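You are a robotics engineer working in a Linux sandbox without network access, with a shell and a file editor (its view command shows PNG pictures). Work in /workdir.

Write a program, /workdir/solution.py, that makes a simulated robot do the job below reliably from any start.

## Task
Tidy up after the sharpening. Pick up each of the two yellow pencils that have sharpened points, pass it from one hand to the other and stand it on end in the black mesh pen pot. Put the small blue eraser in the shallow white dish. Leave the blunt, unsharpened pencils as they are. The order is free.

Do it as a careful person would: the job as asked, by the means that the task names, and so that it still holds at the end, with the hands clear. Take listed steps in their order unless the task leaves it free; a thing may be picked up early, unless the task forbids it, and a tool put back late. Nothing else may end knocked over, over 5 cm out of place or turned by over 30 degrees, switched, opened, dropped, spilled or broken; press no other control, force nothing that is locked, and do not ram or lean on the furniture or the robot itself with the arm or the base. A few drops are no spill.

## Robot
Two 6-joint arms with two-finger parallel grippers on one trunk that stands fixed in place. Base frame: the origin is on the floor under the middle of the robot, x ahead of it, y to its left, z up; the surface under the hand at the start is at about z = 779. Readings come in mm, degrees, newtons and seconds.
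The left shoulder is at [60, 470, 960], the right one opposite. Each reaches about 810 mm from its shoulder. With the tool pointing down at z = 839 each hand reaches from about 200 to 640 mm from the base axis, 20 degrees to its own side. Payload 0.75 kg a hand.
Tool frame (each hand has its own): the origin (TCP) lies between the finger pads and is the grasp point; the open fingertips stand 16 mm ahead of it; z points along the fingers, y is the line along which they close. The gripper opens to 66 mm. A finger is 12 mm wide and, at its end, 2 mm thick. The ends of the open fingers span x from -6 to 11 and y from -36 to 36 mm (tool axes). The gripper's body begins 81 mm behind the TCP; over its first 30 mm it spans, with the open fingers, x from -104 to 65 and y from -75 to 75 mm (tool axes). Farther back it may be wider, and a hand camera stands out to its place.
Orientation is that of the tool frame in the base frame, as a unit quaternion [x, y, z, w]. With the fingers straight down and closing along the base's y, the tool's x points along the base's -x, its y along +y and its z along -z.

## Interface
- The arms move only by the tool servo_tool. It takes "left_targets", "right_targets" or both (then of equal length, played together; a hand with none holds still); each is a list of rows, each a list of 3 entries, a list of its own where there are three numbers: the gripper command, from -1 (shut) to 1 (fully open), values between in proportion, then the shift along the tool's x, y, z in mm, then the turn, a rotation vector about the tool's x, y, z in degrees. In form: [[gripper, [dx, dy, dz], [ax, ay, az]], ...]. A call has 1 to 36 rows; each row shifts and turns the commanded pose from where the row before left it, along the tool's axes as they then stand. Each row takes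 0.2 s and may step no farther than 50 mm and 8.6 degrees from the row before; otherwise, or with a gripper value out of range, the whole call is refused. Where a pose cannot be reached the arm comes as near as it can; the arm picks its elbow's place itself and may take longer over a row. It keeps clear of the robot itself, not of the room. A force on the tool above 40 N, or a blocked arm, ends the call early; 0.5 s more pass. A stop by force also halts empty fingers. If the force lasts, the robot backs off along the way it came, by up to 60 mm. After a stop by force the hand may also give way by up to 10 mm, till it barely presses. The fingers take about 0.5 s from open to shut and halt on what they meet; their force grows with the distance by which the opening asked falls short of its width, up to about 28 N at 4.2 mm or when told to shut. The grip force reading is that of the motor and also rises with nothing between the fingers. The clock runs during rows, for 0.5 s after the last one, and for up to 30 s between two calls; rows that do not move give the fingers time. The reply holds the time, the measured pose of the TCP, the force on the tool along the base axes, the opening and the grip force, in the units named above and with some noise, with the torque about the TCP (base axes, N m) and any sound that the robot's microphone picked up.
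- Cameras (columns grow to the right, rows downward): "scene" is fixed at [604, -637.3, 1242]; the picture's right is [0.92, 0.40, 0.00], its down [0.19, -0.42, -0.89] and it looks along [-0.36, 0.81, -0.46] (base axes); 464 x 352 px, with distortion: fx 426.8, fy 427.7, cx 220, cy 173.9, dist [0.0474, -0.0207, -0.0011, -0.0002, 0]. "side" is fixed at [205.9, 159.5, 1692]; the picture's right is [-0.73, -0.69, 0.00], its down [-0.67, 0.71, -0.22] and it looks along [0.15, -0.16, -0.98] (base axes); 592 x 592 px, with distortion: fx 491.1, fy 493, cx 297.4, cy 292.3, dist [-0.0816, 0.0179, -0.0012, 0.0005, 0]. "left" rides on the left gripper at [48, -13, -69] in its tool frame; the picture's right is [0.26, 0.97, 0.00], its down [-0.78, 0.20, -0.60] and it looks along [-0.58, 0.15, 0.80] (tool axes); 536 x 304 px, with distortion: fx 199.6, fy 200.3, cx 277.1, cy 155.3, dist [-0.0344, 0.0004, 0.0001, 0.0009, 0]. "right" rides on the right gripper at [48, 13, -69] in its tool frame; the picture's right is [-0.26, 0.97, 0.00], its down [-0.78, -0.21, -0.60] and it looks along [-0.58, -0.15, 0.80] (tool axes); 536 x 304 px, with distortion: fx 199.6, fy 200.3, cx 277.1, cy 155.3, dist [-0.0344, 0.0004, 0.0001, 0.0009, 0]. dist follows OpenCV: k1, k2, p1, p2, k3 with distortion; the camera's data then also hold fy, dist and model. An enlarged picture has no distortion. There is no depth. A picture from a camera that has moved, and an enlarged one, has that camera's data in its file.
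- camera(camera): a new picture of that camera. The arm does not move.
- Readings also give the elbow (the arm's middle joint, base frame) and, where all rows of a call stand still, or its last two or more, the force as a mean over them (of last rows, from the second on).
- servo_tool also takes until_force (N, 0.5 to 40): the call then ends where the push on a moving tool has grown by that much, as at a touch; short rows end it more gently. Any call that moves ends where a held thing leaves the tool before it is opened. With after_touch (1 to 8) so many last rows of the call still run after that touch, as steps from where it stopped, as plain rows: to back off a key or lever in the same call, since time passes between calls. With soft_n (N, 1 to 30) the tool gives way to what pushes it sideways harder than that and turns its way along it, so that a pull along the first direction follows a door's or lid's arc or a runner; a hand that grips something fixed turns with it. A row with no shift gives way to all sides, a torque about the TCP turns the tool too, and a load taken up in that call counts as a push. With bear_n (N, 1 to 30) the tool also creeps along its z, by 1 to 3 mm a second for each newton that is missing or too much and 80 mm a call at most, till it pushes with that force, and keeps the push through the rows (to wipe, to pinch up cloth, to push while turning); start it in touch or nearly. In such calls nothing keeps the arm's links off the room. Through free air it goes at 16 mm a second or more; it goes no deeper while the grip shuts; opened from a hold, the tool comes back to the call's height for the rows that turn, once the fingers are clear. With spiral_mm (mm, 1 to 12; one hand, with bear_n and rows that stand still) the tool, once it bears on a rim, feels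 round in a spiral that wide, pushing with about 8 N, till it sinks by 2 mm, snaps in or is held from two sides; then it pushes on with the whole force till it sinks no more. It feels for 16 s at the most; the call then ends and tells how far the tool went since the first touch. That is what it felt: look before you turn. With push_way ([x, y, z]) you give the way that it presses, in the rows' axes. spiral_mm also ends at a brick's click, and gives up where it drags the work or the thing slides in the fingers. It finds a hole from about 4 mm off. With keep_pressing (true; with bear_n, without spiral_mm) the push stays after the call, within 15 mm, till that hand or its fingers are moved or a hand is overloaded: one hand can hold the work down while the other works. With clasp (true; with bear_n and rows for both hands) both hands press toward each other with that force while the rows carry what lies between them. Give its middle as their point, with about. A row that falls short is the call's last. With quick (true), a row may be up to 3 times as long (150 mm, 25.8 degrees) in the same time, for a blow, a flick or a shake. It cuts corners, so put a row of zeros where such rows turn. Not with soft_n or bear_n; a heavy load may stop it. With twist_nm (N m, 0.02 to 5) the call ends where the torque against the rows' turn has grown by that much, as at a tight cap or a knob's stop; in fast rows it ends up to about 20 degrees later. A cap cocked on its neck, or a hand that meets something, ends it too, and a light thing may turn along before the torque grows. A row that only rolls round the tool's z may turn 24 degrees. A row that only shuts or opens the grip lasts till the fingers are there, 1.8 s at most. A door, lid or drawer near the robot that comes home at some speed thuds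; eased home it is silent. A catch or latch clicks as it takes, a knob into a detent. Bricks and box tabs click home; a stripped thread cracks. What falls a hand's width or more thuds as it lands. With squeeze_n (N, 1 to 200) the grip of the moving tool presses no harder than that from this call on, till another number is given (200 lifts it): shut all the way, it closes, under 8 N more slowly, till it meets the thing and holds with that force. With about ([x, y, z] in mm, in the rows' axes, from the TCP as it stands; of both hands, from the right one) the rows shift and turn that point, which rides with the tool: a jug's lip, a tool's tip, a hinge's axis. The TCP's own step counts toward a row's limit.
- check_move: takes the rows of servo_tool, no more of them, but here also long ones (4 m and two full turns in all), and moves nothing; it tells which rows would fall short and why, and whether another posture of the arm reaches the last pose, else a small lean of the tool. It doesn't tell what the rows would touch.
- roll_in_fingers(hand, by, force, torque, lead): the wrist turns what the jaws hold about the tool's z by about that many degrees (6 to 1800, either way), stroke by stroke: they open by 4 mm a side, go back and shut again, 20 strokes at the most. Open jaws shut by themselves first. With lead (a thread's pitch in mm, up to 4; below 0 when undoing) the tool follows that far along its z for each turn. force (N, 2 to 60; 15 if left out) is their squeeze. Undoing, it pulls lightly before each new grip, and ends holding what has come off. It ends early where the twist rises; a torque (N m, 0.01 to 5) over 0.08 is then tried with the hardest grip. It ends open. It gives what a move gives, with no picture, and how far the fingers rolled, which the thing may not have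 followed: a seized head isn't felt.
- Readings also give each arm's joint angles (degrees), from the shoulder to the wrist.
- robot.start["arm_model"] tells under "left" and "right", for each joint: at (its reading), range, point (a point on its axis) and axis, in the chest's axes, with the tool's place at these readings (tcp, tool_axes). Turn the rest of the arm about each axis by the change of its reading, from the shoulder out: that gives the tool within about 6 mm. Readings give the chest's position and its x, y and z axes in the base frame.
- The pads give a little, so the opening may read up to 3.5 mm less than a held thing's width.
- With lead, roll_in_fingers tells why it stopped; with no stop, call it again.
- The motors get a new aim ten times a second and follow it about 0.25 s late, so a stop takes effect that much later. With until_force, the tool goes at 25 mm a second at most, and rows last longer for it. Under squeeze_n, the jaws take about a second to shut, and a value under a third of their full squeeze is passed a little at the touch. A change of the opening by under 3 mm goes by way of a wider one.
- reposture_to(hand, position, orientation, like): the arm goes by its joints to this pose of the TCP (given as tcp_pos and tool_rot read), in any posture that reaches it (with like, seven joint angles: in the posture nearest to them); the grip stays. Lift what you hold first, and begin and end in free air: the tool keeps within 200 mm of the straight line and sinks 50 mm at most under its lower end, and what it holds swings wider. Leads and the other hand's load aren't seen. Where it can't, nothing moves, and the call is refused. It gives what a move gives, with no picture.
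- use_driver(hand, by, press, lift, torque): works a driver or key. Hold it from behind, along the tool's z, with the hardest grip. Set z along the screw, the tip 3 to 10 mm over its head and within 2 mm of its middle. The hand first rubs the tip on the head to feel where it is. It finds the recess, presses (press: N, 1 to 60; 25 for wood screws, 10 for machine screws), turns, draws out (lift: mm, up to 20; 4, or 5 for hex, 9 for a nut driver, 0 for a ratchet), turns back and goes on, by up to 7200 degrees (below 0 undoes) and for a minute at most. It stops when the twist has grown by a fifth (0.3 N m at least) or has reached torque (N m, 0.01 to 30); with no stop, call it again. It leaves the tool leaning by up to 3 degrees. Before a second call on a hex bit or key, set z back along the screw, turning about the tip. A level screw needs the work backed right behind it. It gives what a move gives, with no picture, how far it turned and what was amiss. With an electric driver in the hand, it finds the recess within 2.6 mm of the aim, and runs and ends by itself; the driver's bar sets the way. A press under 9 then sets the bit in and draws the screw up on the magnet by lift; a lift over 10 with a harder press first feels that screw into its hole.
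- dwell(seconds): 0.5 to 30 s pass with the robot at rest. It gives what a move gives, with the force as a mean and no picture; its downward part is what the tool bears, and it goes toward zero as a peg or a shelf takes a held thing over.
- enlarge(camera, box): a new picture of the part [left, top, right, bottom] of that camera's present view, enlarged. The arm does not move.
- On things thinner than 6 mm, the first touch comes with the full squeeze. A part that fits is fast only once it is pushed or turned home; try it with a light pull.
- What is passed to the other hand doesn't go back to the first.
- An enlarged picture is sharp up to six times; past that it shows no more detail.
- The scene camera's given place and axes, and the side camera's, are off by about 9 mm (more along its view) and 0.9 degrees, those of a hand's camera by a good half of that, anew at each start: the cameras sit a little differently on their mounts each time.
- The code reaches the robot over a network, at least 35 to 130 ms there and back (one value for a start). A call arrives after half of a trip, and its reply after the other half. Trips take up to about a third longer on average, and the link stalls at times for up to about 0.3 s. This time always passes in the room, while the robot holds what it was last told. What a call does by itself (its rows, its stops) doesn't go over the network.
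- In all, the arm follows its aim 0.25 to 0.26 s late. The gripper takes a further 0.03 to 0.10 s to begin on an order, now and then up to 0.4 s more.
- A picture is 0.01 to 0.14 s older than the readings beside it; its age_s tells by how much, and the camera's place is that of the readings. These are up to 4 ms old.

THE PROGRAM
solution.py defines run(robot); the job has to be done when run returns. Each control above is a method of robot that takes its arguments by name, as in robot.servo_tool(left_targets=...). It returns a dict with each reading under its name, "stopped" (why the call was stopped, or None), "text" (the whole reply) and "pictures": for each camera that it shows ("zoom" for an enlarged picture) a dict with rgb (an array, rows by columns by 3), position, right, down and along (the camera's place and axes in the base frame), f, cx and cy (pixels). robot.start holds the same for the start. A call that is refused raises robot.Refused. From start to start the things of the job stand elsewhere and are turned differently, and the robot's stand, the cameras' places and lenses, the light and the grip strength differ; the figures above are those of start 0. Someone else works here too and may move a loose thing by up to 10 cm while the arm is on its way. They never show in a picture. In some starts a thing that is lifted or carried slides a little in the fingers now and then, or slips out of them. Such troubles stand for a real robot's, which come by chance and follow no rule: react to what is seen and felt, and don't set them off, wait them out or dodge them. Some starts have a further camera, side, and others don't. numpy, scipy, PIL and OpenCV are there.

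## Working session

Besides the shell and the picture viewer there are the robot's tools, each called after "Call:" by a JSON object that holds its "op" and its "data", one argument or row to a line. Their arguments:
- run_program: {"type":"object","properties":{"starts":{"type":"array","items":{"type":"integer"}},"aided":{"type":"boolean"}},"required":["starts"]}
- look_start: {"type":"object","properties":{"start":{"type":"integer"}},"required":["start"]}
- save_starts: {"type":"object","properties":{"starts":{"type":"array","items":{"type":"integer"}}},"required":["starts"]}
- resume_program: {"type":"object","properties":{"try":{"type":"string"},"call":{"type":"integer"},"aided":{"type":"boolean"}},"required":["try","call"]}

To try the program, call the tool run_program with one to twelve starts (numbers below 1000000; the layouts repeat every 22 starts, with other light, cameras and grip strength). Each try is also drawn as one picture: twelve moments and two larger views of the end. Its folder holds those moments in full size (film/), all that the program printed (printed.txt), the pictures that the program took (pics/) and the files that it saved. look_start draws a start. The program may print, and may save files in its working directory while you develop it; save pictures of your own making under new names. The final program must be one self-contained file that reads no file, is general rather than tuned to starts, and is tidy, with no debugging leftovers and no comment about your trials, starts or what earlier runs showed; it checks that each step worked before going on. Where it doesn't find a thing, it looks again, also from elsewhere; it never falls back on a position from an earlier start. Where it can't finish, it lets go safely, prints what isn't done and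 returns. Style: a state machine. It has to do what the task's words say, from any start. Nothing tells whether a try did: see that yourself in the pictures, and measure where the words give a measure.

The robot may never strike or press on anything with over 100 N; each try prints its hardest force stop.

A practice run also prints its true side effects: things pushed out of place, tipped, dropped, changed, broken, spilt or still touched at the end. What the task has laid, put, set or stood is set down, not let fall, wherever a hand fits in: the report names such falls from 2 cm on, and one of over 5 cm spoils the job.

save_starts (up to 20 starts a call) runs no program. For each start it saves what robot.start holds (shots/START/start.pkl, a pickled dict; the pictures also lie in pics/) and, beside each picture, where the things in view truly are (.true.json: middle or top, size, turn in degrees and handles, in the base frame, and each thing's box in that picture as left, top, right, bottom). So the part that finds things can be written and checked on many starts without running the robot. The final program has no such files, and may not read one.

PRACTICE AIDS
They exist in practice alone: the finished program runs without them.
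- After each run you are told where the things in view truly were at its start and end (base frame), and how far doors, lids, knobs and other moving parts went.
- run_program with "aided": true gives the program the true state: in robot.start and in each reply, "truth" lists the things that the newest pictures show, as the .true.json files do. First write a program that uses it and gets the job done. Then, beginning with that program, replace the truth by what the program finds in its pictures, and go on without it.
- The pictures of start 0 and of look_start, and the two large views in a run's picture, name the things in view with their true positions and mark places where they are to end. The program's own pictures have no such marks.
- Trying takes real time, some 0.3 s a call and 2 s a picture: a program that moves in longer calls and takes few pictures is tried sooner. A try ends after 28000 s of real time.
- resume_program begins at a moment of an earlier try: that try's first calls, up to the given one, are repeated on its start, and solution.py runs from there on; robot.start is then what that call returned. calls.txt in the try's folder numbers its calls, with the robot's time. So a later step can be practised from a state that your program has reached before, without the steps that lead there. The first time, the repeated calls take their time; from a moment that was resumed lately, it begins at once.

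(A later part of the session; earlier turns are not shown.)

```bash
cd /workdir && sed -n 401,800p task.py
```

```text
            if not hand.touch_down(60):
                raise Trouble("the fingers met no surface")
            view = hand.look()
            pad = hand.pos + hand.rot @ PAD
            place, yaw = refind(view, np.r_[place[:2], pad[2]], yaw)
            along, across, _ = (place - pad) @ attitude(yaw)
            note('straddle', pad, np.array([along, across, wrap(yaw - heading(-hand.rot[:, 0]))]), aim - pad) #dev
            if abs(across) < 4 + attempt / 2 and abs(along) < slack + 2 * attempt:
                return place, yaw
            aim = place + np.clip(0.7 * (aim - pad), -6, 6) * [1, 1, 0]
            self.rise(hand, hand.pos[2] + 20)
        raise Trouble("the fingers did not come down round the thing")

    def take_pencil(self, hand, grip, offset):
        """Grip a lying pencil so far ahead of its middle. Gives its middle and its direction."""
        expected = np.array([-0.5, 0.5]) * PAINT_LENGTH - offset

        def refind(view, place, yaw):
            trace = trace_pencil(view, place - 0.4 * offset * level(yaw), level(yaw), 25, 10)
            if trace is None:
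                raise Trouble("the pencil is not where it was")
            near, far = (view.on_level(end, place[2]) for end in trace.ends)
            way = unit(far - near)
            errors = (np.array([near, far]) - place) @ way - expected
            note('refind', errors, (near - place) @ level(yaw + 90)) #dev
            if np.abs(errors).min() > 22 or np.linalg.norm(far - near) < 40:
                raise Trouble("the pencil has been moved")
            slide = errors[int(offset > 0)] if np.abs(errors).max() < 35 and abs(errors[1] - errors[0]) < 14 else 0.0
            return near + ((place - near) @ way + slide) * way, heading(way)

        place, yaw = self.straddle(hand, grip, 34, 10, refind)
        middle = place - offset * level(yaw)
        hand.grasp("pencil", PENCIL_GAPS, middle, level(yaw))
        return middle, level(yaw)

    def take_eraser(self, hand, seen):
        def refind(view, place, yaw):
            found = [seen for seen in find_erasers(view, place, (45, 45)) if seen.score > 0.3]
            seen = min(found, key=lambda seen: np.linalg.norm(seen.pos - place), default=None)
            if seen is None or np.linalg.norm(seen.pos - place) > 35:
                raise Trouble("the eraser is not where it was")
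            return seen.pos, yaw + wrap(seen.yaw - yaw, 90)

        grip = self.grip_pose(hand, [(12 * (k % 2), seen.pos, seen.yaw + 90 * k) for k in range(4)], ERASER_TILTS)
        endwise = grip is not None and abs(wrap(grip[1] - seen.yaw, 180)) > 45
        place, yaw = self.straddle(hand, grip, 56 if endwise else 44, 5, refind)
        hand.grasp("eraser", ERASER_GAPS, place, level(yaw))
        self.rise(hand, place[2] + 50)

    def spare_places(self):
        """Places between the hands, clear of the pot and the dish, for when no place is known to be bare."""
        taken = [thing for thing in (self.pot, self.dish and self.dish.pos) if thing is not None]
        places = (np.array([x, y, BOARD + 4]) for x in (330, 400, 470) for y in (-60, 0, 60))
        return [place for place in places if all(np.linalg.norm(place - thing) > 110 for thing in taken)]

    def set_down(self, hand, depth):
        if not hand.touch_down(depth):
            hand.check_hold()
            raise Trouble("there is nothing to set it on")
        hand.release(hand.gap + 9)
        self.rise(hand, hand.pos[2] + 55)
        hand.grip = 1.0

    # Watching the pot with the right hand's camera

    def watch_pot(self, side):
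        """A picture of the pot from one of two sides."""
        rim = self.pot + POT_DEPTH * UP
        yaws = self.left.bearing(rim) + np.array([[70, 76], [114, 106, 98]][side])
        view = self.look_at(self.right, rim, yaws, 345, 23, (32, 40, 48))
        if view is None:
            raise Trouble("the right hand cannot watch the pot")
        return view

    def see_pot(self, view):
        """The middles of the pot's floor and rim, as a view shows them."""
        seen = max(find_pots(view, self.pot, (130, 130)), key=lambda seen: seen.score, default=None)
        rim = seen and fit_rim(view, seen.pos)
        if seen is None or seen.score < 0.35 or rim.score < 0.16:
            note('pot?', seen, rim) #dev
            self.pot_lost = True
            raise Trouble("the pot is not in sight")
        note('pot', seen.score, seen.pos - self.pot, rim.score, rim.pos - POT_DEPTH * UP - self.pot) #dev
        if np.linalg.norm((rim.pos - self.pot)[:2]) > 60:
            self.pot = np.r_[rim.pos[:2], self.pot[2]]
        return fit_floor(view, seen.pos).pos, rim.pos

    def measure_held_pencil(self, sides):
        """The foot and direction of the pencil in the left hand, from the middle of the pot's floor, and how the pot was last seen."""
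        left, sights = self.left, []
        for side in sides:
            picture = self.watch_pot(side)
            floor, rim = self.see_pot(picture)
            view = anchored(picture, floor, rim)
            trace = trace_pencil(view, left.pos + left.rot @ left.held.middle - rim + POT_DEPTH * UP, left.rot @ left.held.way, 50, 18)
            if trace is None or np.linalg.norm(trace.ends[1] - trace.ends[0]) < 70:
                left.open_to(0.0)
                left.check_hold()
                raise Trouble("the pencil is not seen over the pot")
            mark(view, trace.ends, [0, 0, 0], POT_DEPTH * UP) #dev
            sights.append([view.pos, *trace.ends])
        ends = cross_sights(sights)
        way = unit(ends[0, 1] - ends[0, 0])
        note('ends', ends.reshape(-1, 3)) #dev
        return max(ends[:, 0], key=lambda end: end[2]) - way * (PENCIL_LENGTH - PAINT_LENGTH) / 2, way, (picture, floor, rim)

    def see_offered_pencil(self, grip, way, slack, swing):
        """Where the left hand is to take the upright pencil, and the pencil's direction, by the left camera."""
        view, stub = self.left.look(), PAINT_LENGTH / 2 - HIGH_GRIP
        trace = trace_pencil(view, grip - 25 * way, way, slack, swing)
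        if trace is None or np.linalg.norm(trace.ends[1] - trace.ends[0]) < 20:
            raise Trouble("the left hand does not see the pencil")
        mark(view, trace.ends) #dev
        top, way = trace.ends[1], unit(trace.ends[1] - trace.ends[0])
        top = range_pencil(self.left.enlarge(view, top - 14 * way + box_points((-12, 12), (-12, 12), (-13, 13))), top, way)
        _dev['views'][-1]['trace'] = (trace.ends[1], way, top, self.left.pos, self.left.rot) #dev
        if top is None:
            raise Trouble("the pencil's width is not clear")
        return top - stub * way, way

    def free_line(self):
        """The foot and direction for the next pencil that keep its way down clear of the wall and of other pencils."""
        axes = turn([0, 0, self.left.bearing(self.pot)])
        options = []
        for ahead, aside, splay in itertools.product(range(-20, -3, 4), range(-20, 21, 4), (-5, 0, 5)):
            foot, way = axes @ [ahead, aside, 0.0], axes @ turn([splay, LEAN, 0]) @ UP
            swept = foot + np.arange(0, 170, 6)[:, None, None] * way + np.arange(0, 130, 6)[:, None] * UP
            rooms = [POT_RADIUS - np.hypot(*end[:2]) for end in (foot, foot + way * POT_DEPTH / way[2])]
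            rooms += [line_distance(swept, other + 95 * along, along, 95).min() for other, along in self.standing]
            options.append((min(rooms) - abs(splay) / 5, foot, way))
        note('free line', max(options, key=lambda option: option[0])) #dev
        return max(options, key=lambda option: option[0])[1:]

    # The states

    def survey(self):
        if self.dish is None and self.tries["eraser"] > 0:
            self.task = "eraser"
            self.locate_dish()
        if self.pot is None and self.tries["pencil"] > 0:
            self.task = "pencil"
            self.locate_pot(self.left)
        return State.CHOOSE

    def choose(self):
        left, right = self.hands
        held = left.held or right.held
        if not held and (self.pot is None and self.tries["pencil"] > 0 or self.dish is None and self.tries["eraser"] > 0):
            return State.SURVEY
        if held:
            self.task = held.name
        elif self.tries["pencil"] > 0 and (self.pot_changed or len(self.standing) < PENCILS_WANTED):
            self.task = "pencil"
        elif self.tries["eraser"] > 0 and not self.eraser_done:
            self.task = "eraser"
        else:
            return State.FINISH
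        if self.task == "pencil" and self.pot_changed and not held:
            return State.CHECK_POT
        self.tries[self.task] -= 1
        if not held:
            return State.PICK_PENCIL if self.task == "pencil" else State.PICK_ERASER
        holder = left if left.held else right
        holder.hold_tries -= 1
        if self.tries[self.task] < 0 or holder.hold_tries < 0:
            return State.LAY_DOWN
        if self.task == "eraser":
            return State.PLACE_ERASER if left.held and self.dish else State.LAY_DOWN
        return State.PASS_PENCIL if right.held else State.STAND_PENCIL if self.passed > len(self.standing) else State.LAY_DOWN

    def pick_pencil(self):
        """A pencil that has been passed and then lost stays with the left hand, where that can take it by its far end."""
        left, right = self.hands
        left.grip = right.grip = 1.0
        all_passed = self.passed == PENCILS_WANTED
        known = self.untouched or (None if self.lost_at is None else Sighting(1.0, np.r_[self.lost_at[:2], BOARD + 4], 0.0))
        hand, seen = self.locate("sharpened pencil", [left, right] if all_passed else [right, left], self.lying_pencils,
                                 BOARD + PENCIL_BREADTH / 2, self.inspect_pencil, known)
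        fresh = self.lifted == len(self.standing)
        if self.lifted and self.untouched and np.linalg.norm(seen.pos - self.untouched.pos) < 25 and abs(wrap(seen.yaw - self.untouched.yaw, 180)) < 9:
            fresh, self.untouched = True, None
        if not fresh and (hand is right or not all_passed):
            self.passed = len(self.standing)
        offset, tilts = (LOW_GRIP, (8, 15, 22, 29, 36)) if hand is right else (HIGH_GRIP, (-16, -8, 0, 8))
        grip = self.grip_pose(hand, [(0, seen.pos + offset * level(yaw), yaw) for yaw in (seen.yaw, seen.yaw + 180)], tilts)
        if grip is None and hand is left:
            self.passed, offset = len(self.standing), LOW_GRIP
            grip = self.grip_pose(hand, [(0, seen.pos + offset * level(yaw), yaw) for yaw in (seen.yaw, seen.yaw + 180)], (8, 22, 36))
        middle, way = self.take_pencil(hand, grip, offset)
        self.lifted, self.lost_at = self.lifted + 1, middle
        if fresh and middle[2] > BOARD - 4:
            self.bare += [middle + along * way for along in (-63, -45, -20, 5)]
        self.rise(hand, middle[2] + 90)
        return State.PASS_PENCIL if hand is right else State.STAND_PENCIL if self.passed > len(self.standing) else State.LAY_DOWN

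    def pass_pencil(self):
        left, right = self.hands
        slant = max(right.held.way[2], 0.0)
        self.lost_at = place = np.array([425.0, min(-55.0, self.pot[1] - 140), BOARD + 165 + 190 * slant])
        poses = [right.aligned(place, turn(lean * level(right.bearing(place) + 90)) @ UP, right.held.middle, right.held.way)
                 for lean in range(0, 24, 4)]
        self.travel(right, *next((pose for pose in poses if right.reaches(*pose)), poses[0]))
        way = right.rot @ right.held.way
        grip = right.pos + right.rot @ right.held.middle + HIGH_GRIP * way

        own_way = attitude(0, TAKING_TILT).T @ UP
        left.grip = 1.0
        pos = grip + left.facing(grip, TAKING_TILT) @ [25.0, 0.0, -85.0]
        self.travel(left, pos, left.facing(pos, TAKING_TILT))
        grip, way = self.see_offered_pencil(grip, way, 50, 18)
        if way[2] < 0.85 or np.hypot(*(grip - right.pos)[:2]) > 80 or not 55 < (grip - right.pos)[2] < 175:
            raise Trouble("the pencil does not stand as expected in the right hand")
        for back in (34.0, 0.0, 0.0, 0.0, 0.0):
            left.move(*left.aligned(grip, way, TAKING_PLACE + [0, 0, back], own_way), within=2.5)
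            grip, way = self.see_offered_pencil(grip, way, 22, 8)
            error = left.rot.T @ (grip - left.pos) - TAKING_PLACE
            note('taking', error, left.rot.T @ way, grip - right.pos) #dev
            if np.all(np.abs(error) < [8.0, 3.0, 3.5]):
                break
        else:
            raise Trouble("the left fingers did not come round the pencil")
        right.open_to(0.0)
        right.check_hold()
        left.grasp("pencil", PENCIL_GAPS, grip - HIGH_GRIP * way, way)
        self.passed += 1
        right.held = None
        right.open_to(FULL_GAP)
        right.back_off(80)
        left.open_to(0.0)
        left.check_hold()
        return State.STAND_PENCIL

    def stand_pencil(self):
        left, right = self.hands
        if self.pot_lost:
            self.withdraw(left)
            self.locate_pot(right)
        place, lean = self.free_line()
        self.pot_changed, self.lost_at, above = True, self.pot, POT_DEPTH + 32.0

        def pose(height):
            return left.aligned(self.pot + place + height * UP, lean, left.held.middle - PENCIL_LENGTH / 2 * left.held.way, left.held.way)

        for attempt in range(4):
            self.travel(left, *pose(above), within=2.5)
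            foot, way, (before, floor, rim) = self.measure_held_pencil((1, 0) if attempt % 2 else (0, 1))
            middle, own_way = left.held.middle, left.held.way
            grip = left.pos + left.rot @ (middle - middle @ own_way * own_way)
            end = grip - way * (grip[2] - self.pot[2] - foot[2]) / way[2]
            note('foot', foot - place - above * UP, way, lean, np.linalg.norm(grip - end)) #dev
            if way @ lean < 0.7 or not 105 < np.linalg.norm(grip - end) < 210:
                raise Trouble("the pencil does not hang as expected in the left hand")
            left.held = left.held._replace(middle=left.rot.T @ (end + PENCIL_LENGTH / 2 * way - left.pos), way=left.rot.T @ way)
            self.pot = np.r_[(end - foot)[:2], self.pot[2]]
            if np.linalg.norm((foot - place)[:2]) < 22 and abs(foot[2] - above) < 22 and way @ lean > np.cos(np.radians(8)):
                break
        else:
            raise Trouble("the pencil could not be brought over the pot")
        for height in (POT_DEPTH + 20, POT_DEPTH / 2 + 10, 20):
            left.move(*pose(height), speed=100, within=3.0)
            left.check_hold()
        view = right.look()
        note('floor again', likeness(before, view, floor, POT_RADIUS + 20)) #dev
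        if likeness(before, view, floor, POT_RADIUS + 20) < 0.75:
            raise Trouble("the pot has shifted")
        view = anchored(view, floor, rim)
        trace = trace_pencil(view, place + 20 * UP + PENCIL_LENGTH / 2 * lean, lean, 20, 10)
        if trace: note('inside', trace.ends - place - 20 * UP, line_distance(trace.ends, place + 20 * UP, lean, 300)); mark(view, trace.ends) #dev
        if trace is None:
            raise Trouble("the pencil is not seen in the pot")
        left.touch_down(38, 2.5)
        note('touched', left.pos - pose(0)[0]) #dev
        left.release(36)
        left.back_off(60)
        self.rise(left, self.pot[2] + 270)
        return State.CHECK_POT

    def check_pot(self):
        self.withdraw(self.left)
        if self.pot_lost:
            self.locate_pot(self.right)
        views = []
        for side in (1, 0):
            view = self.watch_pot(side)
            floor, rim = self.see_pot(view)
            views.append(anchored(self.right.enlarge(view, rim + box_points((-65, 65), (-65, 65), (0, 70))), floor, rim))
            _dev['views'][-1]['anchor'] = (floor, rim, self.passed) #dev
        self.standing = find_standing_pencils(views)[:self.passed]
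        self.pot_changed = False
        return State.CHOOSE

    def pick_eraser(self):
        self.left.grip = self.right.grip = 1.0
        hands, self.relayed = [self.left] if self.relayed else self.hands, False
        hand, self.eraser = self.locate("blue eraser", hands, find_erasers, BOARD + ERASER_SIZE[2] / 2, self.inspect_eraser, self.eraser)
        if self.in_dish(self.eraser.pos):
            return State.CHECK_DISH
        self.take_eraser(hand, self.eraser)
        return State.PLACE_ERASER if hand is self.left else State.LAY_DOWN

    def lay_down(self):
        """Lay what a hand holds on a bare place within the range of both hands. That is how the eraser gets to the left hand."""
        hand, other = self.hands if self.left.held else self.hands[::-1]
        self.withdraw(other)
        name, places = hand.held.name, [(0, place) for place in self.bare] + [(40, place) for place in self.spare_places()]
        if name == "eraser":
            choices = [(cost + 1.5 * min(self.grip_options(self.left, place, yaw, ERASER_TILTS), default=[60])[0], place, yaw)
                       for cost, place in places for yaw in range(-60, 61, 20)]
            grip = self.grip_pose(hand, choices, ERASER_TILTS)
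        else:
            middle, way = hand.held.middle, hand.held.way
            choices = [(cost + abs(wrap(yaw, 180)) / 3, place + (PAD - middle) @ way * level(yaw), yaw)
                       for cost, place in places for yaw in range(-180, 180, 20)]
            grip = self.grip_pose(hand, choices, [np.degrees(np.arctan2(way[2], -way[0]))])
        if grip is None:
            raise Trouble(f"the {hand.side} hand finds no place for the {name}")
        if name == "eraser":
            self.eraser, self.relayed = Sighting(1.0, *grip[:2]), True
        else:
            self.lost_at = grip[0]
        for height in (55, 18):
            self.hover(hand, *grip, height)
        self.set_down(hand, 60)
        self.withdraw(hand)
        return State.CHOOSE

    def place_eraser(self):
        hand, dish = self.left, self.dish._replace(pos=np.r_[self.dish.pos[:2], TABLE + DISH_RIM + 1])
        sunk, endwise = (DISH_RIM - DISH_FLOOR - ERASER_SIZE[2] / 2) * UP, hand.gap > ERASER_SIZE[:2].mean()
        choices = [(-3 * room, dish.pos + turn([0, 0, dish.yaw]) @ local - sunk, dish.yaw + swing + 90 * endwise + flip)
                   for room, local, swing in free_places(self.dish_view, self.dish) for flip in (0, 180)]
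        grip = self.grip_pose(hand, choices, (9, 15, 21, 27))
        if grip is None:
            raise Trouble("the left hand cannot get into the dish")
        place, yaw, tilt = grip
        local, swing = (place - dish.pos) @ turn([0, 0, dish.yaw]), yaw - dish.yaw
        self.eraser = Sighting(1.0, place, yaw)
        view = self.look_at(hand, dish.pos, [yaw, hand.bearing(place)], 250, 9, (tilt, tilt + 10, tilt + 20))
        for step, height in enumerate((75, 40, 22, 22, 22)):
            seen = refind_dish(view or hand.look(), dish, 12 if step > 1 else 36, self.dish_view, self.dish)
            note('dish', seen.score, seen.pos - dish.pos, seen.yaw - dish.yaw) #dev
            if seen.score < (0.25 if step else 0.4):
                self.dish = None
                raise Trouble("the dish is not where it was")
            dish, view = seen._replace(pos=np.r_[seen.pos[:2], dish.pos[2]]), None
            place = dish.pos + turn([0, 0, dish.yaw]) @ local
            if step > 2 and np.linalg.norm((hand.pos + hand.rot @ hand.held.middle - place)[:2]) < 3:
                break
            self.hover(hand, place, dish.yaw + swing, tilt, height)
        self.set_down(hand, 45)
        return State.CHECK_DISH

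    def in_dish(self, place):
        return self.dish is not None and bool(np.all(np.abs((place - self.dish.pos) @ turn([0, 0, self.dish.yaw]))[:2] < DISH_SIZE / 2 - 8))

    def check_dish(self):
        self.locate_dish()
        found = [seen for seen in find_erasers(self.dish_view, self.dish.pos - 9 * UP, (70, 70)) if seen.score > 0.3]
        note('eraser in dish', [((seen.pos - self.dish.pos) @ turn([0, 0, self.dish.yaw]), seen.score) for seen in found]) #dev
        self.eraser_done = any(self.in_dish(seen.pos) for seen in found)
        if not self.eraser_done:
            raise Trouble("the eraser is not in the dish")
        return State.CHOOSE

    def recover(self):
        """Empty hands open, back off and make way; a hand that still holds something keeps it, lifted clear."""
        for hand in self.hands:
            if hand.held:
                hand.open_to(0.0)
                hand.check_hold()
        if self.left.held:
            self.right.held = None
        for hand in self.hands:
            if not hand.held and np.linalg.norm(hand.pos - hand.home) > 25:
                hand.open_to(max(hand.gap, 30.0))
                hand.back_off(55)
                hand.grip = 1.0
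                self.withdraw(hand)
        for hand in self.hands:
            if hand.held:
                self.rise(hand, TABLE + 275 if hand is self.left and hand.holds("pencil") else BOARD + 70)
            with contextlib.suppress(self.robot.Refused):
                hand.catch_up()
        return State.CHOOSE

    def finish(self):
        for hand in self.hands:
            self.withdraw(hand)
        return State.END


def run(robot):
    Job(robot).run()
```

```bash
cd /workdir && cat vision.py
```

```text
import copy
import cv2
import numpy as np
from scipy import ndimage
from collections import namedtuple
from base import *

# Sizes of the things, in mm.
PENCIL_LENGTH, PENCIL_BREADTH, PAINT_LENGTH = 190.0, 7.8, 149.0
ERASER_SIZE = np.array([30.0, 17.0, 9.0])
DISH_SIZE, DISH_RIM, DISH_FLOOR = np.array([100.0, 75.0]), 20.0, 4.0
POT_RADIUS, POT_DEPTH, POT_FLOOR = 40.0, 94.0, 4.0
CREAM = np.array([1.1, 1.0, 0.83])


def white_balance(picture):
    """Gains on a camera's colours that turn the pale bench in its picture to cream."""
    pixels = np.asarray(picture["rgb"], float).reshape(-1, 3)
    pixels = pixels[pixels.max(1) < 252]
    pale = pixels[pixels.mean(1) > 0.75 * np.percentile(pixels.mean(1), 97)]
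    return np.clip(CREAM / np.median(pale / pale[:, 1:2], 0), 0.8, 1.25).astype(np.float32)


class View:
    """A picture with the camera's place, axes and lens. Its colours are balanced, except where it is overexposed."""

    def __init__(self, picture, gains):
        rgb = np.asarray(picture["rgb"], np.float32)
        self.rgb = rgb * (1 + (gains - 1) * np.clip((255 - rgb[..., 1:2]) / 25, 0, 1))
        self.rot = Rotation.from_matrix(np.array([picture[k] for k in ("right", "down", "along")], float).T).as_matrix()
        self.pos = np.array(picture["position"], float)
        self.focal = np.array([picture["f"], picture.get("fy", picture["f"])], float)
        self.centre = np.array([picture["cx"], picture["cy"]], float)
        self.dist = np.array(picture.get("dist", np.zeros(5)), float)
        self.size = np.array(self.rgb.shape[1::-1])

    def project(self, points):
        local = (np.asarray(points, float) - self.pos) @ self.rot
        flat = np.clip(local[..., :2] / np.maximum(local[..., 2:], 1e-3), -2.0, 2.0)
        x, y = flat[..., 0], flat[..., 1]
        k1, k2, p1, p2, _ = self.dist
        r2 = np.minimum(x * x + y * y, 3.0)
        gain = 1 + k1 * r2 + k2 * r2 * r2
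        bent = [x * gain + 2 * p1 * x * y + p2 * (r2 + 2 * x * x), y * gain + p1 * (r2 + 2 * y * y) + 2 * p2 * x * y]
        return np.stack(bent, -1) * self.focal + self.centre

    def sees(self, points, border=0):
        pixel = self.project(points)
        return np.all((pixel >= border) & (pixel <= self.size - 1 - border), -1)

    def colours(self, points):
        return lookup(self.rgb, self.project(points))

    def on_level(self, point, z):
        """Where the line of sight through a point meets the level z."""
        way = point - self.pos
        return self.pos + way * (z - self.pos[2]) / way[2]


class Plan:
    """A view redrawn from above, on the level of a middle point. What the view does not show is NaN."""

    def __init__(self, view, middle, half, step):
        self.view, self.step, self.z = view, step, middle[2]
        x, y = (np.arange(-h, h + step / 2, step) for h in np.broadcast_to(half, 2))
        self.grid = np.stack(np.meshgrid(x, y, [0.0]), -1)[:, :, 0] + middle
        self.rgb = view.colours(self.grid)

    def at(self, image, xy):
        return lookup(image, (xy - self.grid[0, 0, :2]) / self.step)

    def peaks(self, scores, apart, least):
        """Rows and columns of the local maxima of a map, best first."""
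        tops = np.argwhere((scores == ndimage.maximum_filter(scores, int(apart / self.step) * 2 + 1)) & (scores > least))
        return [tuple(top) for top in sorted(tops, key=lambda top: -scores[tuple(top)])]


def lookup(image, pixels):
    """The image's values at any array of pixel positions; NaN outside."""
    flat = pixels.reshape(-1, 2).astype(np.float32)
    padded = np.resize(flat, (len(flat) // 1024 + 1, 1024, 2))
    values = cv2.remap(np.float32(image), padded, None, cv2.INTER_LINEAR, borderValue=(np.nan,) * 3)
    return values.reshape((-1,) + image.shape[2:])[:len(flat)].reshape(pixels.shape[:-1] + image.shape[2:])


def best_of(score, middle, span, steps, rounds=4):
    """The parameters with the highest score, by ever finer grids round the best so far."""
    middle, span, steps = np.array(middle, float), np.array(span, float), np.broadcast_to(steps, len(span))
    for _ in range(rounds):
        axes = [np.linspace(-s, s, n) if s else [0.0] for s, n in zip(span, steps)]
        trials = middle + np.stack(np.meshgrid(*axes), -1).reshape(-1, len(span))
        scores = np.concatenate([score(part) for part in np.array_split(trials, len(trials) // 4000 + 1)])
        middle, span, steps = trials[scores.argmax()], span * 2 / (steps - 1), np.full(len(span), 5)
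    return middle, float(scores.max())


def lightness(rgb):
    return np.log(rgb.mean(-1) + 20.0).astype(np.float32)


def yellowness(rgb):
    red, green, blue = np.moveaxis(rgb, -1, 0)
    return (np.minimum(red, 1.3 * green) - blue) / np.maximum(np.maximum(red, green), 45.0)


def blueness(rgb):
    red, green, blue = np.moveaxis(rgb, -1, 0)
    return np.minimum(blue - red, 2.5 * (green - red)) / np.maximum(np.maximum(blue, green), 40.0) * (blue > 0.9 * green) * (green > 0.6 * blue)


def redness(rgb):
    return np.log((rgb[..., 0] + 15.0) / (rgb[..., 1] + 15.0))


def creaminess(rgb):
    return np.log(rgb + 15.0) @ np.float32([-1, 2, -1])


Sighting = namedtuple("Sighting", "score pos yaw")


def rounded_outline(size, radius, count=36):
    """Points round a rectangle with rounded corners, and their outward normals, as complex numbers."""
    ways = np.exp(2j * np.pi * (np.arange(count * 20) + 0.5) / (count * 20))
    core = np.asarray(size) / 2 - radius
    points = np.sign(ways.real) * core[0] + 1j * np.sign(ways.imag) * core[1] + radius * ways
    run = np.r_[0, np.cumsum(np.abs(np.diff(np.r_[points, points[0]])))]
    stations = np.arange(count) * run[-1] / count
    return np.interp(stations, run[:-1], points), np.exp(1j * np.angle(np.interp(stations, run[:-1], ways)))


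POT_OUTLINE = rounded_outline([2 * POT_RADIUS - 2] * 2, POT_RADIUS - 1)
DISH_OUTLINE = rounded_outline(DISH_SIZE, 11.0, 28)


def outline_score(plan, outline, rate):
    """A scoring function for rows of (x, y, scale, yaw); rate judges the samples at offsets across the outline."""
    points, normals = outline

    def score(rows):
        spin = np.exp(1j * np.radians(rows[:, 3:4]))
        line = rows[:, 0:1] + 1j * rows[:, 1:2] + rows[:, 2:3] * spin * points

        def across(image, offset):
            spots = line + offset * spin * normals
            return plan.at(image, np.stack([spots.real, spots.imag], -1))
        return np.nan_to_num(rate(across)).mean(-1)
    return score


def scan_outline(plan, score, yaws, least):
    """Places all over a plan where an outline scores well."""
    places = plan.grid[::3, ::3, :2]
    maps = np.array([score(np.c_[places.reshape(-1, 2), np.tile([1.0, yaw], (places.size // 2, 1))]) for yaw in yaws])
    maps = maps.reshape((-1,) + places.shape[:2])
    return [Sighting(maps.max(0)[top], plan.grid[::3, ::3][top], yaws[maps.argmax(0)[top]])
            for top in plan.peaks(maps.max(0), 14, least)[:4]]


def fit_outline(plan, score, guess, slack, swing):
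    """Refine a place; the outline's apparent size tells its distance."""
    (x, y, scale, yaw), value = best_of(score, [*guess.pos[:2], 1, guess.yaw], [slack, slack, 0.14, swing], [9, 9, 11, 5])
    return Sighting(value, plan.view.pos + (np.array([x, y, plan.z]) - plan.view.pos) / scale, yaw)


def find_pots(view, middle, half):
    """The pot's floor is a dark disc with a dark wire ring above it. The places are those of the floor's middle."""
    plan = Plan(view, middle, np.add(half, 55), 2.0)
    light = lightness(plan.rgb)
    score = outline_score(plan, POT_OUTLINE, lambda at: np.clip(2 * (at(light, 8) - np.fmax(at(light, -8), at(light, -22))), -1, 1))
    return [seen._replace(score=seen.score * min(1.0, 0.3 + 2.5 * fit_rim(view, seen.pos).score))
            for seen in scan_outline(plan, score, [0.0], 0.3)]


def fit_rim(view, floor):
    above = floor + POT_DEPTH * UP
    plan = Plan(view, above, 100, 1.0)
    light = lightness(plan.rgb)
    score = outline_score(plan, POT_OUTLINE, lambda at: np.clip(np.minimum(at(light, 5), at(light, -5)) - at(light, 0), -0.2, 0.6))
    (x, y, _, _), _ = best_of(score, [*above[:2], 1, 0], [30, 30, 0.12, 0], [25, 25, 7, 3], 1)
    return fit_outline(plan, score, Sighting(0, [x, y], 0), 4, 0)


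def fit_floor(view, floor):
    plan = Plan(view, floor, 70, 1.0)
    light = lightness(plan.rgb)
    score = outline_score(plan, POT_OUTLINE, lambda at: np.clip(at(light, 3) - at(light, -3), -0.8, 0.8))
    return fit_outline(plan, score, Sighting(0, floor, 0), 10, 0)


def likeness(one, other, middle, half):
    """How alike two views show a level patch, from -1 to 1."""
    patches = np.array([lightness(Plan(view, middle, half, 2.0).rgb).ravel() for view in (one, other)])
    return np.corrcoef(patches[:, np.isfinite(patches).all(0)])[0, 1]


def coloured_blocks(plan):
    """How strongly each place belongs to a small block that is redder or greener than what is round it."""
    red = np.nan_to_num(redness(plan.rgb)) * (np.nan_to_num(plan.rgb).max(-1) > 60)
    ground = ndimage.median_filter(red[::3, ::3], int(25 / plan.step) * 2 + 1)
    odd = np.abs(red - cv2.resize(ground, red.shape[::-1]))
    return ndimage.grey_opening(odd, int(round(9 / plan.step)))


def find_dishes(view, middle, half):
    """The dish is pale, its wall a little darker than the table, and it holds coloured blocks. The places are on the rim's level."""
    plan = Plan(view, middle, np.add(half, 70), 2.0)
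    light, blocks = lightness(plan.rgb), cv2.blur(np.clip(coloured_blocks(plan) * 8 - 1, 0, 1), (7, 7))
    dim = np.clip(np.nanpercentile(light, 90) - 1.0 - light, 0, 1)
    score = outline_score(plan, DISH_OUTLINE, lambda at: np.clip(3 * (at(light, 9) - at(light, -4)), -0.6, 0.6)
                          + 2 * at(blocks, -24) - at(blocks, 9) - 1.5 * at(dim, -12) - 1.5 * at(dim, -28))
    return scan_outline(plan, score, np.arange(0.0, 180.0, 15.0), 0.3)


def rim_rating(light, cream):
    """The dish's rim is lighter than the wall inside it and whiter than the table outside."""
    return lambda at: 1.5 * np.clip(at(light, -0.5) - at(light, -4), -0.25, 0.25) + 9 * np.clip(at(cream, 2.5) - at(cream, -1.2), -0.07, 0.07)


def fit_dish(view, guess):
    plan = Plan(view, guess.pos, 95, 0.75)
    score = outline_score(plan, DISH_OUTLINE, rim_rating(lightness(plan.rgb), cv2.GaussianBlur(creaminess(plan.rgb), (3, 3), 0)))
    (x, y, _, yaw), _ = best_of(score, [*guess.pos[:2], 1, guess.yaw], [15, 15, 0.1, 20], [15, 15, 7, 9], 1)
    return fit_outline(plan, score, Sighting(0, [x, y], yaw), 4, 5)


def tints(view):
    """Above 0 where the picture is redder than its pale ground, below 0 where it is greener."""
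    red = redness(view.rgb)
    odd = red - np.median(red[view.rgb.min(-1) > 0.5 * np.nanpercentile(view.rgb, 95)])
    return np.sign(odd) * np.clip(np.abs(odd) / 0.1 - 0.9, 0, 1) * (view.rgb.max(-1) > 50)


def refind_dish(view, guess, slack, model_view, model):
    """The dish in a view that shows a part of it, by its rim and by the blocks that an earlier, clear view showed in it."""
    def sampler(seen_in, rows):
        def sample(image, local, depth):
            spots = rows[:, 0:1] + 1j * rows[:, 1:2] + np.exp(1j * np.radians(rows[:, 3:4])) * local
            return lookup(image, seen_in.project(np.stack(np.broadcast_arrays(spots.real, spots.imag, rows[:, 2:3] - depth), -1)))
        return sample

    floor, depth = (np.arange(-42, 43, 3.5)[:, None] + 1j * np.arange(-29.75, 30, 3.5)).ravel(), DISH_RIM - DISH_FLOOR - 7
    wanted = np.nan_to_num(sampler(model_view, np.r_[model.pos, model.yaw][None])(tints(model_view), floor, depth))
    rate, tint = rim_rating(lightness(view.rgb), cv2.GaussianBlur(creaminess(view.rgb), (3, 3), 0)), tints(view)
    points, normals = DISH_OUTLINE

    def score(rows):
        sample = sampler(view, rows)
        rim, shown = rate(lambda image, offset: sample(image, points + offset * normals, 0)), sample(tint, floor, depth)
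        blocks = np.nansum(shown * wanted - 0.5 * (shown - wanted) ** 2, -1) / max(np.sum(wanted ** 2), 30)
        return 1.5 * np.nan_to_num(rim).mean(-1) + blocks - 0.03 * ((rows[:, 2] - guess.pos[2]) / 4) ** 2

    rough, _ = best_of(score, [*guess.pos, guess.yaw], [slack, slack, 0, 7], [int(slack) + 1, int(slack) + 1, 3, 5], 1)
    row, value = best_of(score, rough, [4, 4, 6, 4], [9, 9, 7, 5], 3)
    return Sighting(value, row[:3], row[3])


def free_places(view, dish):
    """For the eraser along and across the dish: its room, its place in the dish's axes and its turn."""
    plan = Plan(view, dish.pos - (DISH_RIM - DISH_FLOOR - ERASER_SIZE[2] + 2) * UP, 75, 1.0)
    local = (plan.grid - dish.pos) @ turn([0, 0, dish.yaw])
    inside = np.all(np.abs(local[..., :2]) < DISH_SIZE / 2 - 5, -1)
    red = redness(plan.rgb)
    free = inside & (np.abs(red - np.nanmedian(red[inside])) < 0.17)
    free = ndimage.binary_opening(free, iterations=2)
    room = ndimage.distance_transform_edt(free) - ndimage.distance_transform_edt(~free)
    places = []
    for swing in (0.0, 90.0):
        score = outline_score(plan, rounded_outline(ERASER_SIZE[:2] + [0, 6], 4.0), lambda at: -np.exp(-at(room, 0) / 3) - np.exp(-at(room, -8) / 3))
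        (x, y, _, _), value = best_of(score, [*dish.pos[:2], 1, dish.yaw + swing], [36, 36, 0, 0], 25, 2)
        places.append((-3 * np.log(-value), (np.array([x, y, dish.pos[2]]) - dish.pos) @ turn([0, 0, dish.yaw]), swing))
    return places


def find_erasers(view, middle, half):
    """Blue patches of about the eraser's size."""
    step = float(np.clip(np.linalg.norm(middle - view.pos) / 300, 0.5, 1.5))
    plan = Plan(view, middle, np.add(half, 25), step)
    blue = cv2.GaussianBlur(np.nan_to_num(blueness(plan.rgb)), (0, 0), 1.0 / step)
    found = []
    for top in plan.peaks(cv2.GaussianBlur(blue, (0, 0), 5 / step), 25, 0.06)[:8]:
        patches, _ = ndimage.label(blue > 0.4 * blue[top])
        inside = patches == patches[top]
        area = inside.sum() * step ** 2 / ERASER_SIZE[:2].prod()
        if patches[top] and 0.3 < area < 3.0:
            (x, y), sides, yaw = cv2.minAreaRect(plan.grid[inside][:, :2].astype(np.float32))
            if max(sides) < 2.2 * ERASER_SIZE[0]:
                found.append(Sighting(float(blue[top]) / 0.4, np.array([x, y, plan.z]), yaw + 90 * (sides[1] > sides[0])))
    return found


def eraser_ends(view, middle, way, across):
    """How far from a point, along a direction, the blue of an eraser in the fingers begins and ends."""
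    s = np.arange(-40.0, 40.0, 0.5)
    blue = np.nan_to_num(blueness(view.colours(middle + s[:, None, None] * way + np.arange(-4.0, 5.0)[:, None] * across))).mean(-1)
    return s[blue > 0.4 * blue.max()][[0, -1]] if blue.max() > 0.1 else None


def find_pencils(view, middle, half):
    """Thin yellow lines of a pencil's length."""
    plan = Plan(view, middle, np.add(half, 100), 2.0)
    yellow = np.nan_to_num(yellowness(plan.rgb))
    ridge = np.clip(yellow - ndimage.grey_opening(yellow, 9) - 0.05, 0, 0.25) / 0.25 * (yellow > 0.45)
    x, y = np.meshgrid(*[np.arange(-40, 41) * plan.step] * 2)
    yaws, maps = np.arange(0.0, 180.0, 3.0), []
    for yaw in yaws:
        along, across = (np.abs(x * way[0] + y * way[1]) for way in (level(yaw), level(yaw + 90)))
        line, flanks = (along < PAINT_LENGTH / 2) & (across < 3.5), (along < PAINT_LENGTH / 2) & (np.abs(across - 16) < 6)
        maps.append(cv2.filter2D(ridge, -1, np.float32(line / line.sum() - flanks / flanks.sum())))
    scores, found = np.max(maps, 0), []
    for top in plan.peaks(scores, 12, 0.25):
        seen = Sighting(float(scores[top]), plan.grid[top], yaws[np.argmax([one[top] for one in maps])])
        if all(line_distance(seen.pos, other.pos, level(other.yaw), 120) > 15 for other in found):
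            found.append(seen)
    return found


def line_distance(points, middle, way, half):
    return np.linalg.norm(points - middle - np.clip((points - middle) @ way, -half, half)[..., None] * way, axis=-1)


Trace = namedtuple("Trace", "strength ends beyond")


def trace_pencil(view, middle, way, slack, swing):
    """Find the paint of a pencil near a line, on the plane through that line which faces the camera."""
    across = unit(np.cross(way, middle - view.pos))
    s, t = np.arange(-170.0, 170.0), np.arange(-slack - 60, slack + 60.0, 0.75)
    rgb = view.colours(middle + s[:, None, None] * way + t[:, None] * across)
    yellow, red = (ndimage.uniform_filter(np.nan_to_num(f(rgb)), (3, 5)) for f in (yellowness, redness))
    ridge, red = (f - np.maximum(np.roll(f, 11, 1), np.roll(f, -11, 1)) for f in (yellow, red))
    weight = np.clip((PAINT_LENGTH / 2 + 50 - np.abs(s)) / 50, 0, 1)

    def along(image, rows):
        columns = (rows[:, :1] + rows[:, 1:] * s - t[0]) / 0.75
        return np.nan_to_num(lookup(image, np.stack([columns, np.broadcast_to(s - s[0], columns.shape)], -1)))

    line, _ = best_of(lambda rows: along(np.clip(ridge, 0, None) * yellow, rows) @ weight, [0, 0],
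                      [slack, np.tan(np.radians(swing))], [int(slack) + 3, int(1.5 * swing) + 3])
    yellow, ridge, red = (along(f, line[None])[0] for f in (yellow, ridge, red))
    paint = np.percentile(yellow[ridge > 0.5 * ridge.max()], 60) if ridge.max() > 0.1 else 2.0
    runs, count = ndimage.label(ndimage.binary_closing((yellow > paint - 0.19) & (ridge > 0.05), np.ones(9)))
    if count == 0 or paint < 0.5:
        return None
    first, last = np.flatnonzero(runs == 1 + np.argmax(np.bincount(runs, weight)[1:]))[[0, -1]]
    ends = np.array([middle + s[k] * way + (line[0] + line[1] * s[k]) * across for k in (first, last)])
    beyond = [np.sort(np.r_[part, np.zeros(6)])[-6] for part in (red[max(first - 24, 0):max(first - 5, 0)], red[last + 6:last + 25])]
    return Trace(float(np.median(ridge[first:last + 1])), ends, beyond)


def range_pencil(view, top, way):
    """Where the top of a pencil's paint truly is, from the width that the paint, which may be overexposed, shows just under it."""
    across = unit(np.cross(way, top - view.pos))
    t = np.arange(-14.0, 14.0, 0.05)
    profile = np.nanmedian(view.colours(top - np.arange(4.0, 24.0)[:, None, None] * way + t[:, None] * across), 0)
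    slope = np.nan_to_num(np.linalg.norm(ndimage.gaussian_filter1d(np.sqrt(profile), 3, 0, order=1), axis=1))
    runs, count = ndimage.label(ndimage.binary_closing((yellowness(profile) > 0.55) | (profile[:, 0] > 180), np.ones(30)))
    if count == 0:
        return None
    painted = t[runs == 1 + np.argmax(np.bincount(runs, np.exp(-np.abs(t) / 3))[1:])]
    slope *= (t > painted[0] - 2.5) & (t < painted[-1] + 2.5)
    edges = t[(slope == ndimage.maximum_filter1d(slope, 15)) & (slope > 0.22 * slope.max())]
    if len(edges) < 2 or not 3.5 < edges[-1] - edges[0] < 18:
        return None
    return view.pos + (top + (edges[0] + edges[-1]) / 2 * across - view.pos) * PENCIL_BREADTH / (edges[-1] - edges[0])


def cross_sights(sights):
    """Where the ends of a line truly are. Each of the two sights is an eye and two points in line with the ends."""
    planes = [(eye, np.cross(a - eye, b - eye)) for eye, a, b in sights]
    return np.array([[eye + (end - eye) * ((other - eye) @ normal) / ((end - eye) @ normal) for end in ends]
                     for (eye, *ends), (other, normal) in zip(sights, planes[::-1])])


def anchored(view, floor, rim):
    """The same view, in a frame in which the pot stands upright with the middle of its floor at the origin."""
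    normal, ahead = np.cross(floor - view.pos, rim - view.pos), level(heading(rim - view.pos))
    roll = turn(ahead * np.degrees(np.arctan(normal[2] / (normal @ np.cross(ahead, UP)))))
    view = copy.copy(view)
    view.pos, view.rot = POT_DEPTH * UP + roll @ (view.pos - rim), roll @ view.rot
    return view


def find_standing_pencils(views):
    """Yellow lines that rise from the pot's floor over its rim, in anchored views: the foot and direction of each.
    A line of double breadth is two pencils side by side."""
    scales = [view.focal[0] / np.linalg.norm(view.pos - 120 * UP) for view in views]
    paints, found = [], []
    for view, scale in zip(views, scales):
        yellow = cv2.GaussianBlur(np.nan_to_num(yellowness(view.rgb)), (0, 0), 0.7 * scale)
        ground = ndimage.grey_opening(yellow, int(28 * scale))
        paints.append(np.float32((yellow > 0.42) & (yellow > ground + 0.2)))

    def lines(rows, lengths):
        feet = np.c_[rows[:, :2], np.zeros(len(rows))]
        ways = np.c_[rows[:, 2:], np.full(len(rows), POT_DEPTH)] - feet
        return feet[:, None] + lengths[:, None] * (ways / np.linalg.norm(ways, axis=1, keepdims=True))[:, None]

    def score(rows):
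        points = lines(rows, np.linspace(50, 165, 20))
        inside = np.maximum(np.hypot(*rows[:, :2].T), np.hypot(*rows[:, 2:].T)) < POT_RADIUS + 5
        return inside * np.prod([np.nan_to_num(lookup(image, view.project(points))).mean(-1) for view, image in zip(views, blurred)], 0)

    for _ in range(2):
        blurred = [cv2.GaussianBlur(paint, (0, 0), 2.5 * scale) for paint, scale in zip(paints, scales)]
        row, value = best_of(score, np.zeros(4), np.full(4, POT_RADIUS + 2), 17, 3)
        foot, top = lines(row[None], np.array([0.0, PENCIL_LENGTH]))[0]
        way, breadths = unit(top - foot), []
        for view, paint, scale in zip(views, paints, scales):
            across = np.arange(-20.0, 20.0, 0.25)[:, None] * unit(np.cross(way, top - view.pos))
            strip = view.colours(foot + np.arange(70.0, 165.0)[:, None, None] * way + across)
            profile = np.percentile(np.nan_to_num(yellowness(strip)), 35, 0)
            ground, peak = np.percentile(profile, [20, 100])
            breadths.append(np.sum(ndimage.binary_closing(profile > ground + max(0.35 * (peak - ground), 0.12), np.ones(14))) / 4)
            cv2.line(paint, *np.round(view.project([foot, top])).astype(int).tolist(), 0.0, int(24 * scale))
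        note('standing', value, foot, top, np.array(breadths)) #dev
        if value < 0.22 or min(breadths) < 3:
            break
        found += [(foot, way)] * (1 + (max(breadths) > 1.27 * PENCIL_BREADTH))
    return found


def finger_corners(gap, back):
    """The outline of both fingers' ends in the tool's axes, from back mm behind the tips."""
    share = back / 18
    corners = np.array([[6.0 + 3.5 * share, 9.5 * share, -back], [6.0, 0, 0], [-3.9, 0, 0], [-3.9 - 6.6 * share, 1.8 * share, -back]])
    corners += [0, gap / 2, TIP]
    return np.array([corners * [1, -1, 1], corners])


def hide(view, bodies):
    """Blank out what convex bodies cover, each given by its corners."""
    mask = np.zeros(view.rgb.shape[:2], np.uint8)
    for corners in bodies:
        cv2.fillConvexPoly(mask, cv2.convexHull(np.int32(np.round(view.project(corners)))), 1)
    view.rgb[ndimage.binary_dilation(mask, iterations=3)] = np.nan


def fit_fingertips(view, brightest):
    """How far a hand camera sits from its stated place, in its own axes, from the open fingers' outline."""
    edges = np.array([[np.linspace(a, b, 10)[1:-1] for a, b in zip(side[:-1], side[1:])] for side in finger_corners(FULL_GAP, 18.0)])
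    pixels = view.project(edges)
    normals = (pixels[:, :, -1] - pixels[:, :, 0])[..., ::-1] * [1, -1]
    normals *= np.sign(np.sum(normals[:, 1] * (pixels[::-1, 1, 0] - pixels[:, 1, 0]), -1))[:, None, None]
    out = 1.5 * (normals / np.linalg.norm(normals, axis=-1, keepdims=True))[:, :, None]
    grey = cv2.GaussianBlur(np.minimum(brightest, 150), (0, 0), 0.8)

    def contrast(shifts):
        pixels = view.project(edges - (shifts @ view.rot.T)[:, None, None, None])
        return np.nan_to_num(lookup(grey, pixels + out) - lookup(grey, pixels - out)).mean(-1)
    shift, _ = best_of(lambda shifts: contrast(shifts).mean((1, 2)), [0, 0, 0], [13, 13, 24], [21, 21, 21])
    return shift, contrast(shift[None]).min()
```

```bash
cd /workdir && cat build.py && cat hooks.txt && cat x_drop.txt && cat x_noside.txt && cat rep.py
```

```text
"""python build.py [final]: joins base, vision and task into solution.py"""
import re,sys
final=len(sys.argv)>1 and sys.argv[1]=='final'
body=[]
for f in('base','vision','task'):
    L=[l for l in open(f'/workdir/{f}.py').read().split('\n') if not re.match(r'(import|from) ',l)]
    if final: L=[l for l in L if not l.endswith('#dev')]
    body.append('\n'.join(L).strip('\n'))
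head=open('/workdir/head.txt').read()
text=head+'\n'+'\n\n\n'.join(body)+'\n'
if not final: text+=open('/workdir/hooks.txt').read()+(open(sys.argv[1]).read() if len(sys.argv)>1 else '')
open('/workdir/solution.py','w').write(text)
compile(text,'solution.py','exec'); print(len(text.split('\n')),'lines')


import pickle, time, traceback
np.set_printoptions(precision=2, suppress=True, linewidth=220)
_dev = dict(views=[], calls=0, log=[], t=0.0, file=None, truth=None)
_print = print
def print(*a):
    _print(*a); note('PRINT', *a)
def note(*a):
    _dev['file'] = _dev['file'] or open('notes.txt', 'w')
    a = [np.round(x, 2) if isinstance(x, (float, np.floating)) else x for x in a]
    _print(f"[c{_dev['calls']} v{len(_dev['views']) - 1} {_dev['t']:.0f}s]", ' '.join(str(x) for x in a).replace('\n', '').replace('np.float64', '').replace('array', ''), file=_dev['file'], flush=True)
def keep(view):
    d = dict(view.__dict__); d['rgb'] = _dev['raw']; d['mask'] = np.packbits(np.isnan(view.rgb[..., 0])); d['marks'] = []; d['truth'] = _dev['truth']
    _dev['views'].append(d)
def mark(view, *points):
    _dev['views'][-1]['marks'] += [p for q in points for p in view.project(np.reshape(q, (-1, 3)))]
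class _Proxy:
    def __init__(s, robot): s._r, s.start, s.Refused = robot, robot.start, robot.Refused
    def __getattr__(s, name):
        def call(**kw):
            r = getattr(s._r, name)(**kw); _dev['calls'] += 1; _dev['t'] = r.get('time', _dev['t'])
            if r.get('pictures'):
                p = list(r['pictures'].values())[0]; _dev['raw'] = np.uint8(p['rgb']); _dev['truth'] = r.get('truth')
                if kw.get('camera') in ('scene', 'side'): keep(View(p, np.ones(3)))
            _dev['log'].append((name, kw, {k: v for k, v in r.items() if k not in ('pictures', 'text')}))
            if r.get('stopped') or r.get('heard'): note('EVENT', r.get('stopped'), r.get('heard'))
            return r
        return call
def experiment(*a): pass
_run = run
def run(robot):
    try: _run(_Proxy(robot))
    except Exception: note('CRASH', traceback.format_exc()); raise
    finally:
        for d in _dev['views']: d['rgb'] = cv2.imencode('.png', d['rgb'])[1]
        pickle.dump(dict(views=_dev['views'], log=_dev['log'], start={k: v for k, v in robot.start.items() if k != 'pictures'}), open('dev.pkl', 'wb'))
# development only: let go of the held thing once, in a chosen state, to practise the recovery
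_CASES = [("PICK_PENCIL", 1, "right", 0, 0.6), ("PASS_PENCIL", 1, "right", 0, 0.4), ("STAND_PENCIL", 1, "left", 0, 0.4), ("PASS_PENCIL", 2, "right", 0, 0.8),
          ("STAND_PENCIL", 2, "left", 0, 0.7), ("LAY_DOWN", 1, "right", 0, 0.5), ("PLACE_ERASER", 1, "left", 0, 0.5), ("STAND_PENCIL", 2, "left", 1, 0.2)]
_note0 = note
_inj = dict(state=None, counts={}, case=None, done=False, seen=0)
def note(*a):
    if a[0] == '==':
        _inj['state'] = a[1]; _inj['counts'][a[1]] = _inj['counts'].get(a[1], 0) + 1
    _note0(*a)
class _Dropper:
    def __init__(s, robot): s._r, s.start, s.Refused = robot, robot.start, robot.Refused
    def __getattr__(s, name): return getattr(s._r, name)
    def servo_tool(s, **kw):
        state, nth, side, skip, share = _inj['case']
        rows = kw.get(side + '_targets')
        if rows and not _inj['done'] and _inj['state'] == state and _inj['counts'][state] == nth and rows[0][0] == -1 and len(rows) > 5:
            _inj['seen'] += 1
            if _inj['seen'] > skip:
                _inj['done'] = True
                z = [0, 0, 0]
                r = s._r.servo_tool(**{side + '_targets': rows[:int(len(rows) * share)] + [[-0.1, z, z]] * 4 + [[-1, z, z]] * 4})
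                _note0('EVENT injected drop', _inj['case'], r[side + '_tcp_pos'], r['stopped'])
                return dict(r, stopped='the held thing left the tool')
        return s._r.servo_tool(**kw)

def _shifted(name, nth, change):
    plain, count = getattr(Job, name), [0]
    def wrapped(self, *a):
        count[0] += 1
        if count[0] == nth:
            _note0('EVENT belief shifted in', name); a = change(self, *a) or a
        return plain(self, *a)
    setattr(Job, name, wrapped)
def _pot(d):
    def change(job): job.pot = job.pot + d
    return change
def _dish(d):
    def change(job): job.dish = job.dish._replace(pos=job.dish.pos + d); job.dish_view.pos = job.dish_view.pos + d
    return change
def _pencil(d):
    return lambda job, hand, grip, offset: (hand, (grip[0] + d, *grip[1:]), offset)
_SHIFTS = [("stand_pencil", 1, _pot([-60, -60, 0])), ("stand_pencil", 2, _pot([-50, 75, 0])), ("place_eraser", 1, _dish([70, -55, 0])),
           ("place_eraser", 1, _dish([-25, 20, 0])), ("take_pencil", 1, _pencil([30, -40, 0])), ("take_pencil", 2, _pencil([-70, 10, 0]))]
_run0 = run
def run(robot):
    import os, re
    k = int(re.search(r'start(\d+)', os.getcwd())[1])
    if 16 <= k < 22:
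        _shifted(*_SHIFTS[(k - 16) % 6]); return _run0(robot)
    _inj['case'] = _CASES[k % len(_CASES)]
    _run0(_Dropper(robot))
_run0 = run
def run(robot):
    robot.start["pictures"].pop("side", None)
    _run0(robot)
"""python rep.py RUNPREFIX: the prints, events and odd notes of each try"""
import sys,glob,re
for run in sorted(f for a in sys.argv[1:] for f in glob.glob(f'runs/{a}*')):
    for l in open(run+'/notes.txt'):
        if re.search('PRINT|EVENT|CRASH|catch up|no touch',l): print(run[5:],l.strip()[:170])
```

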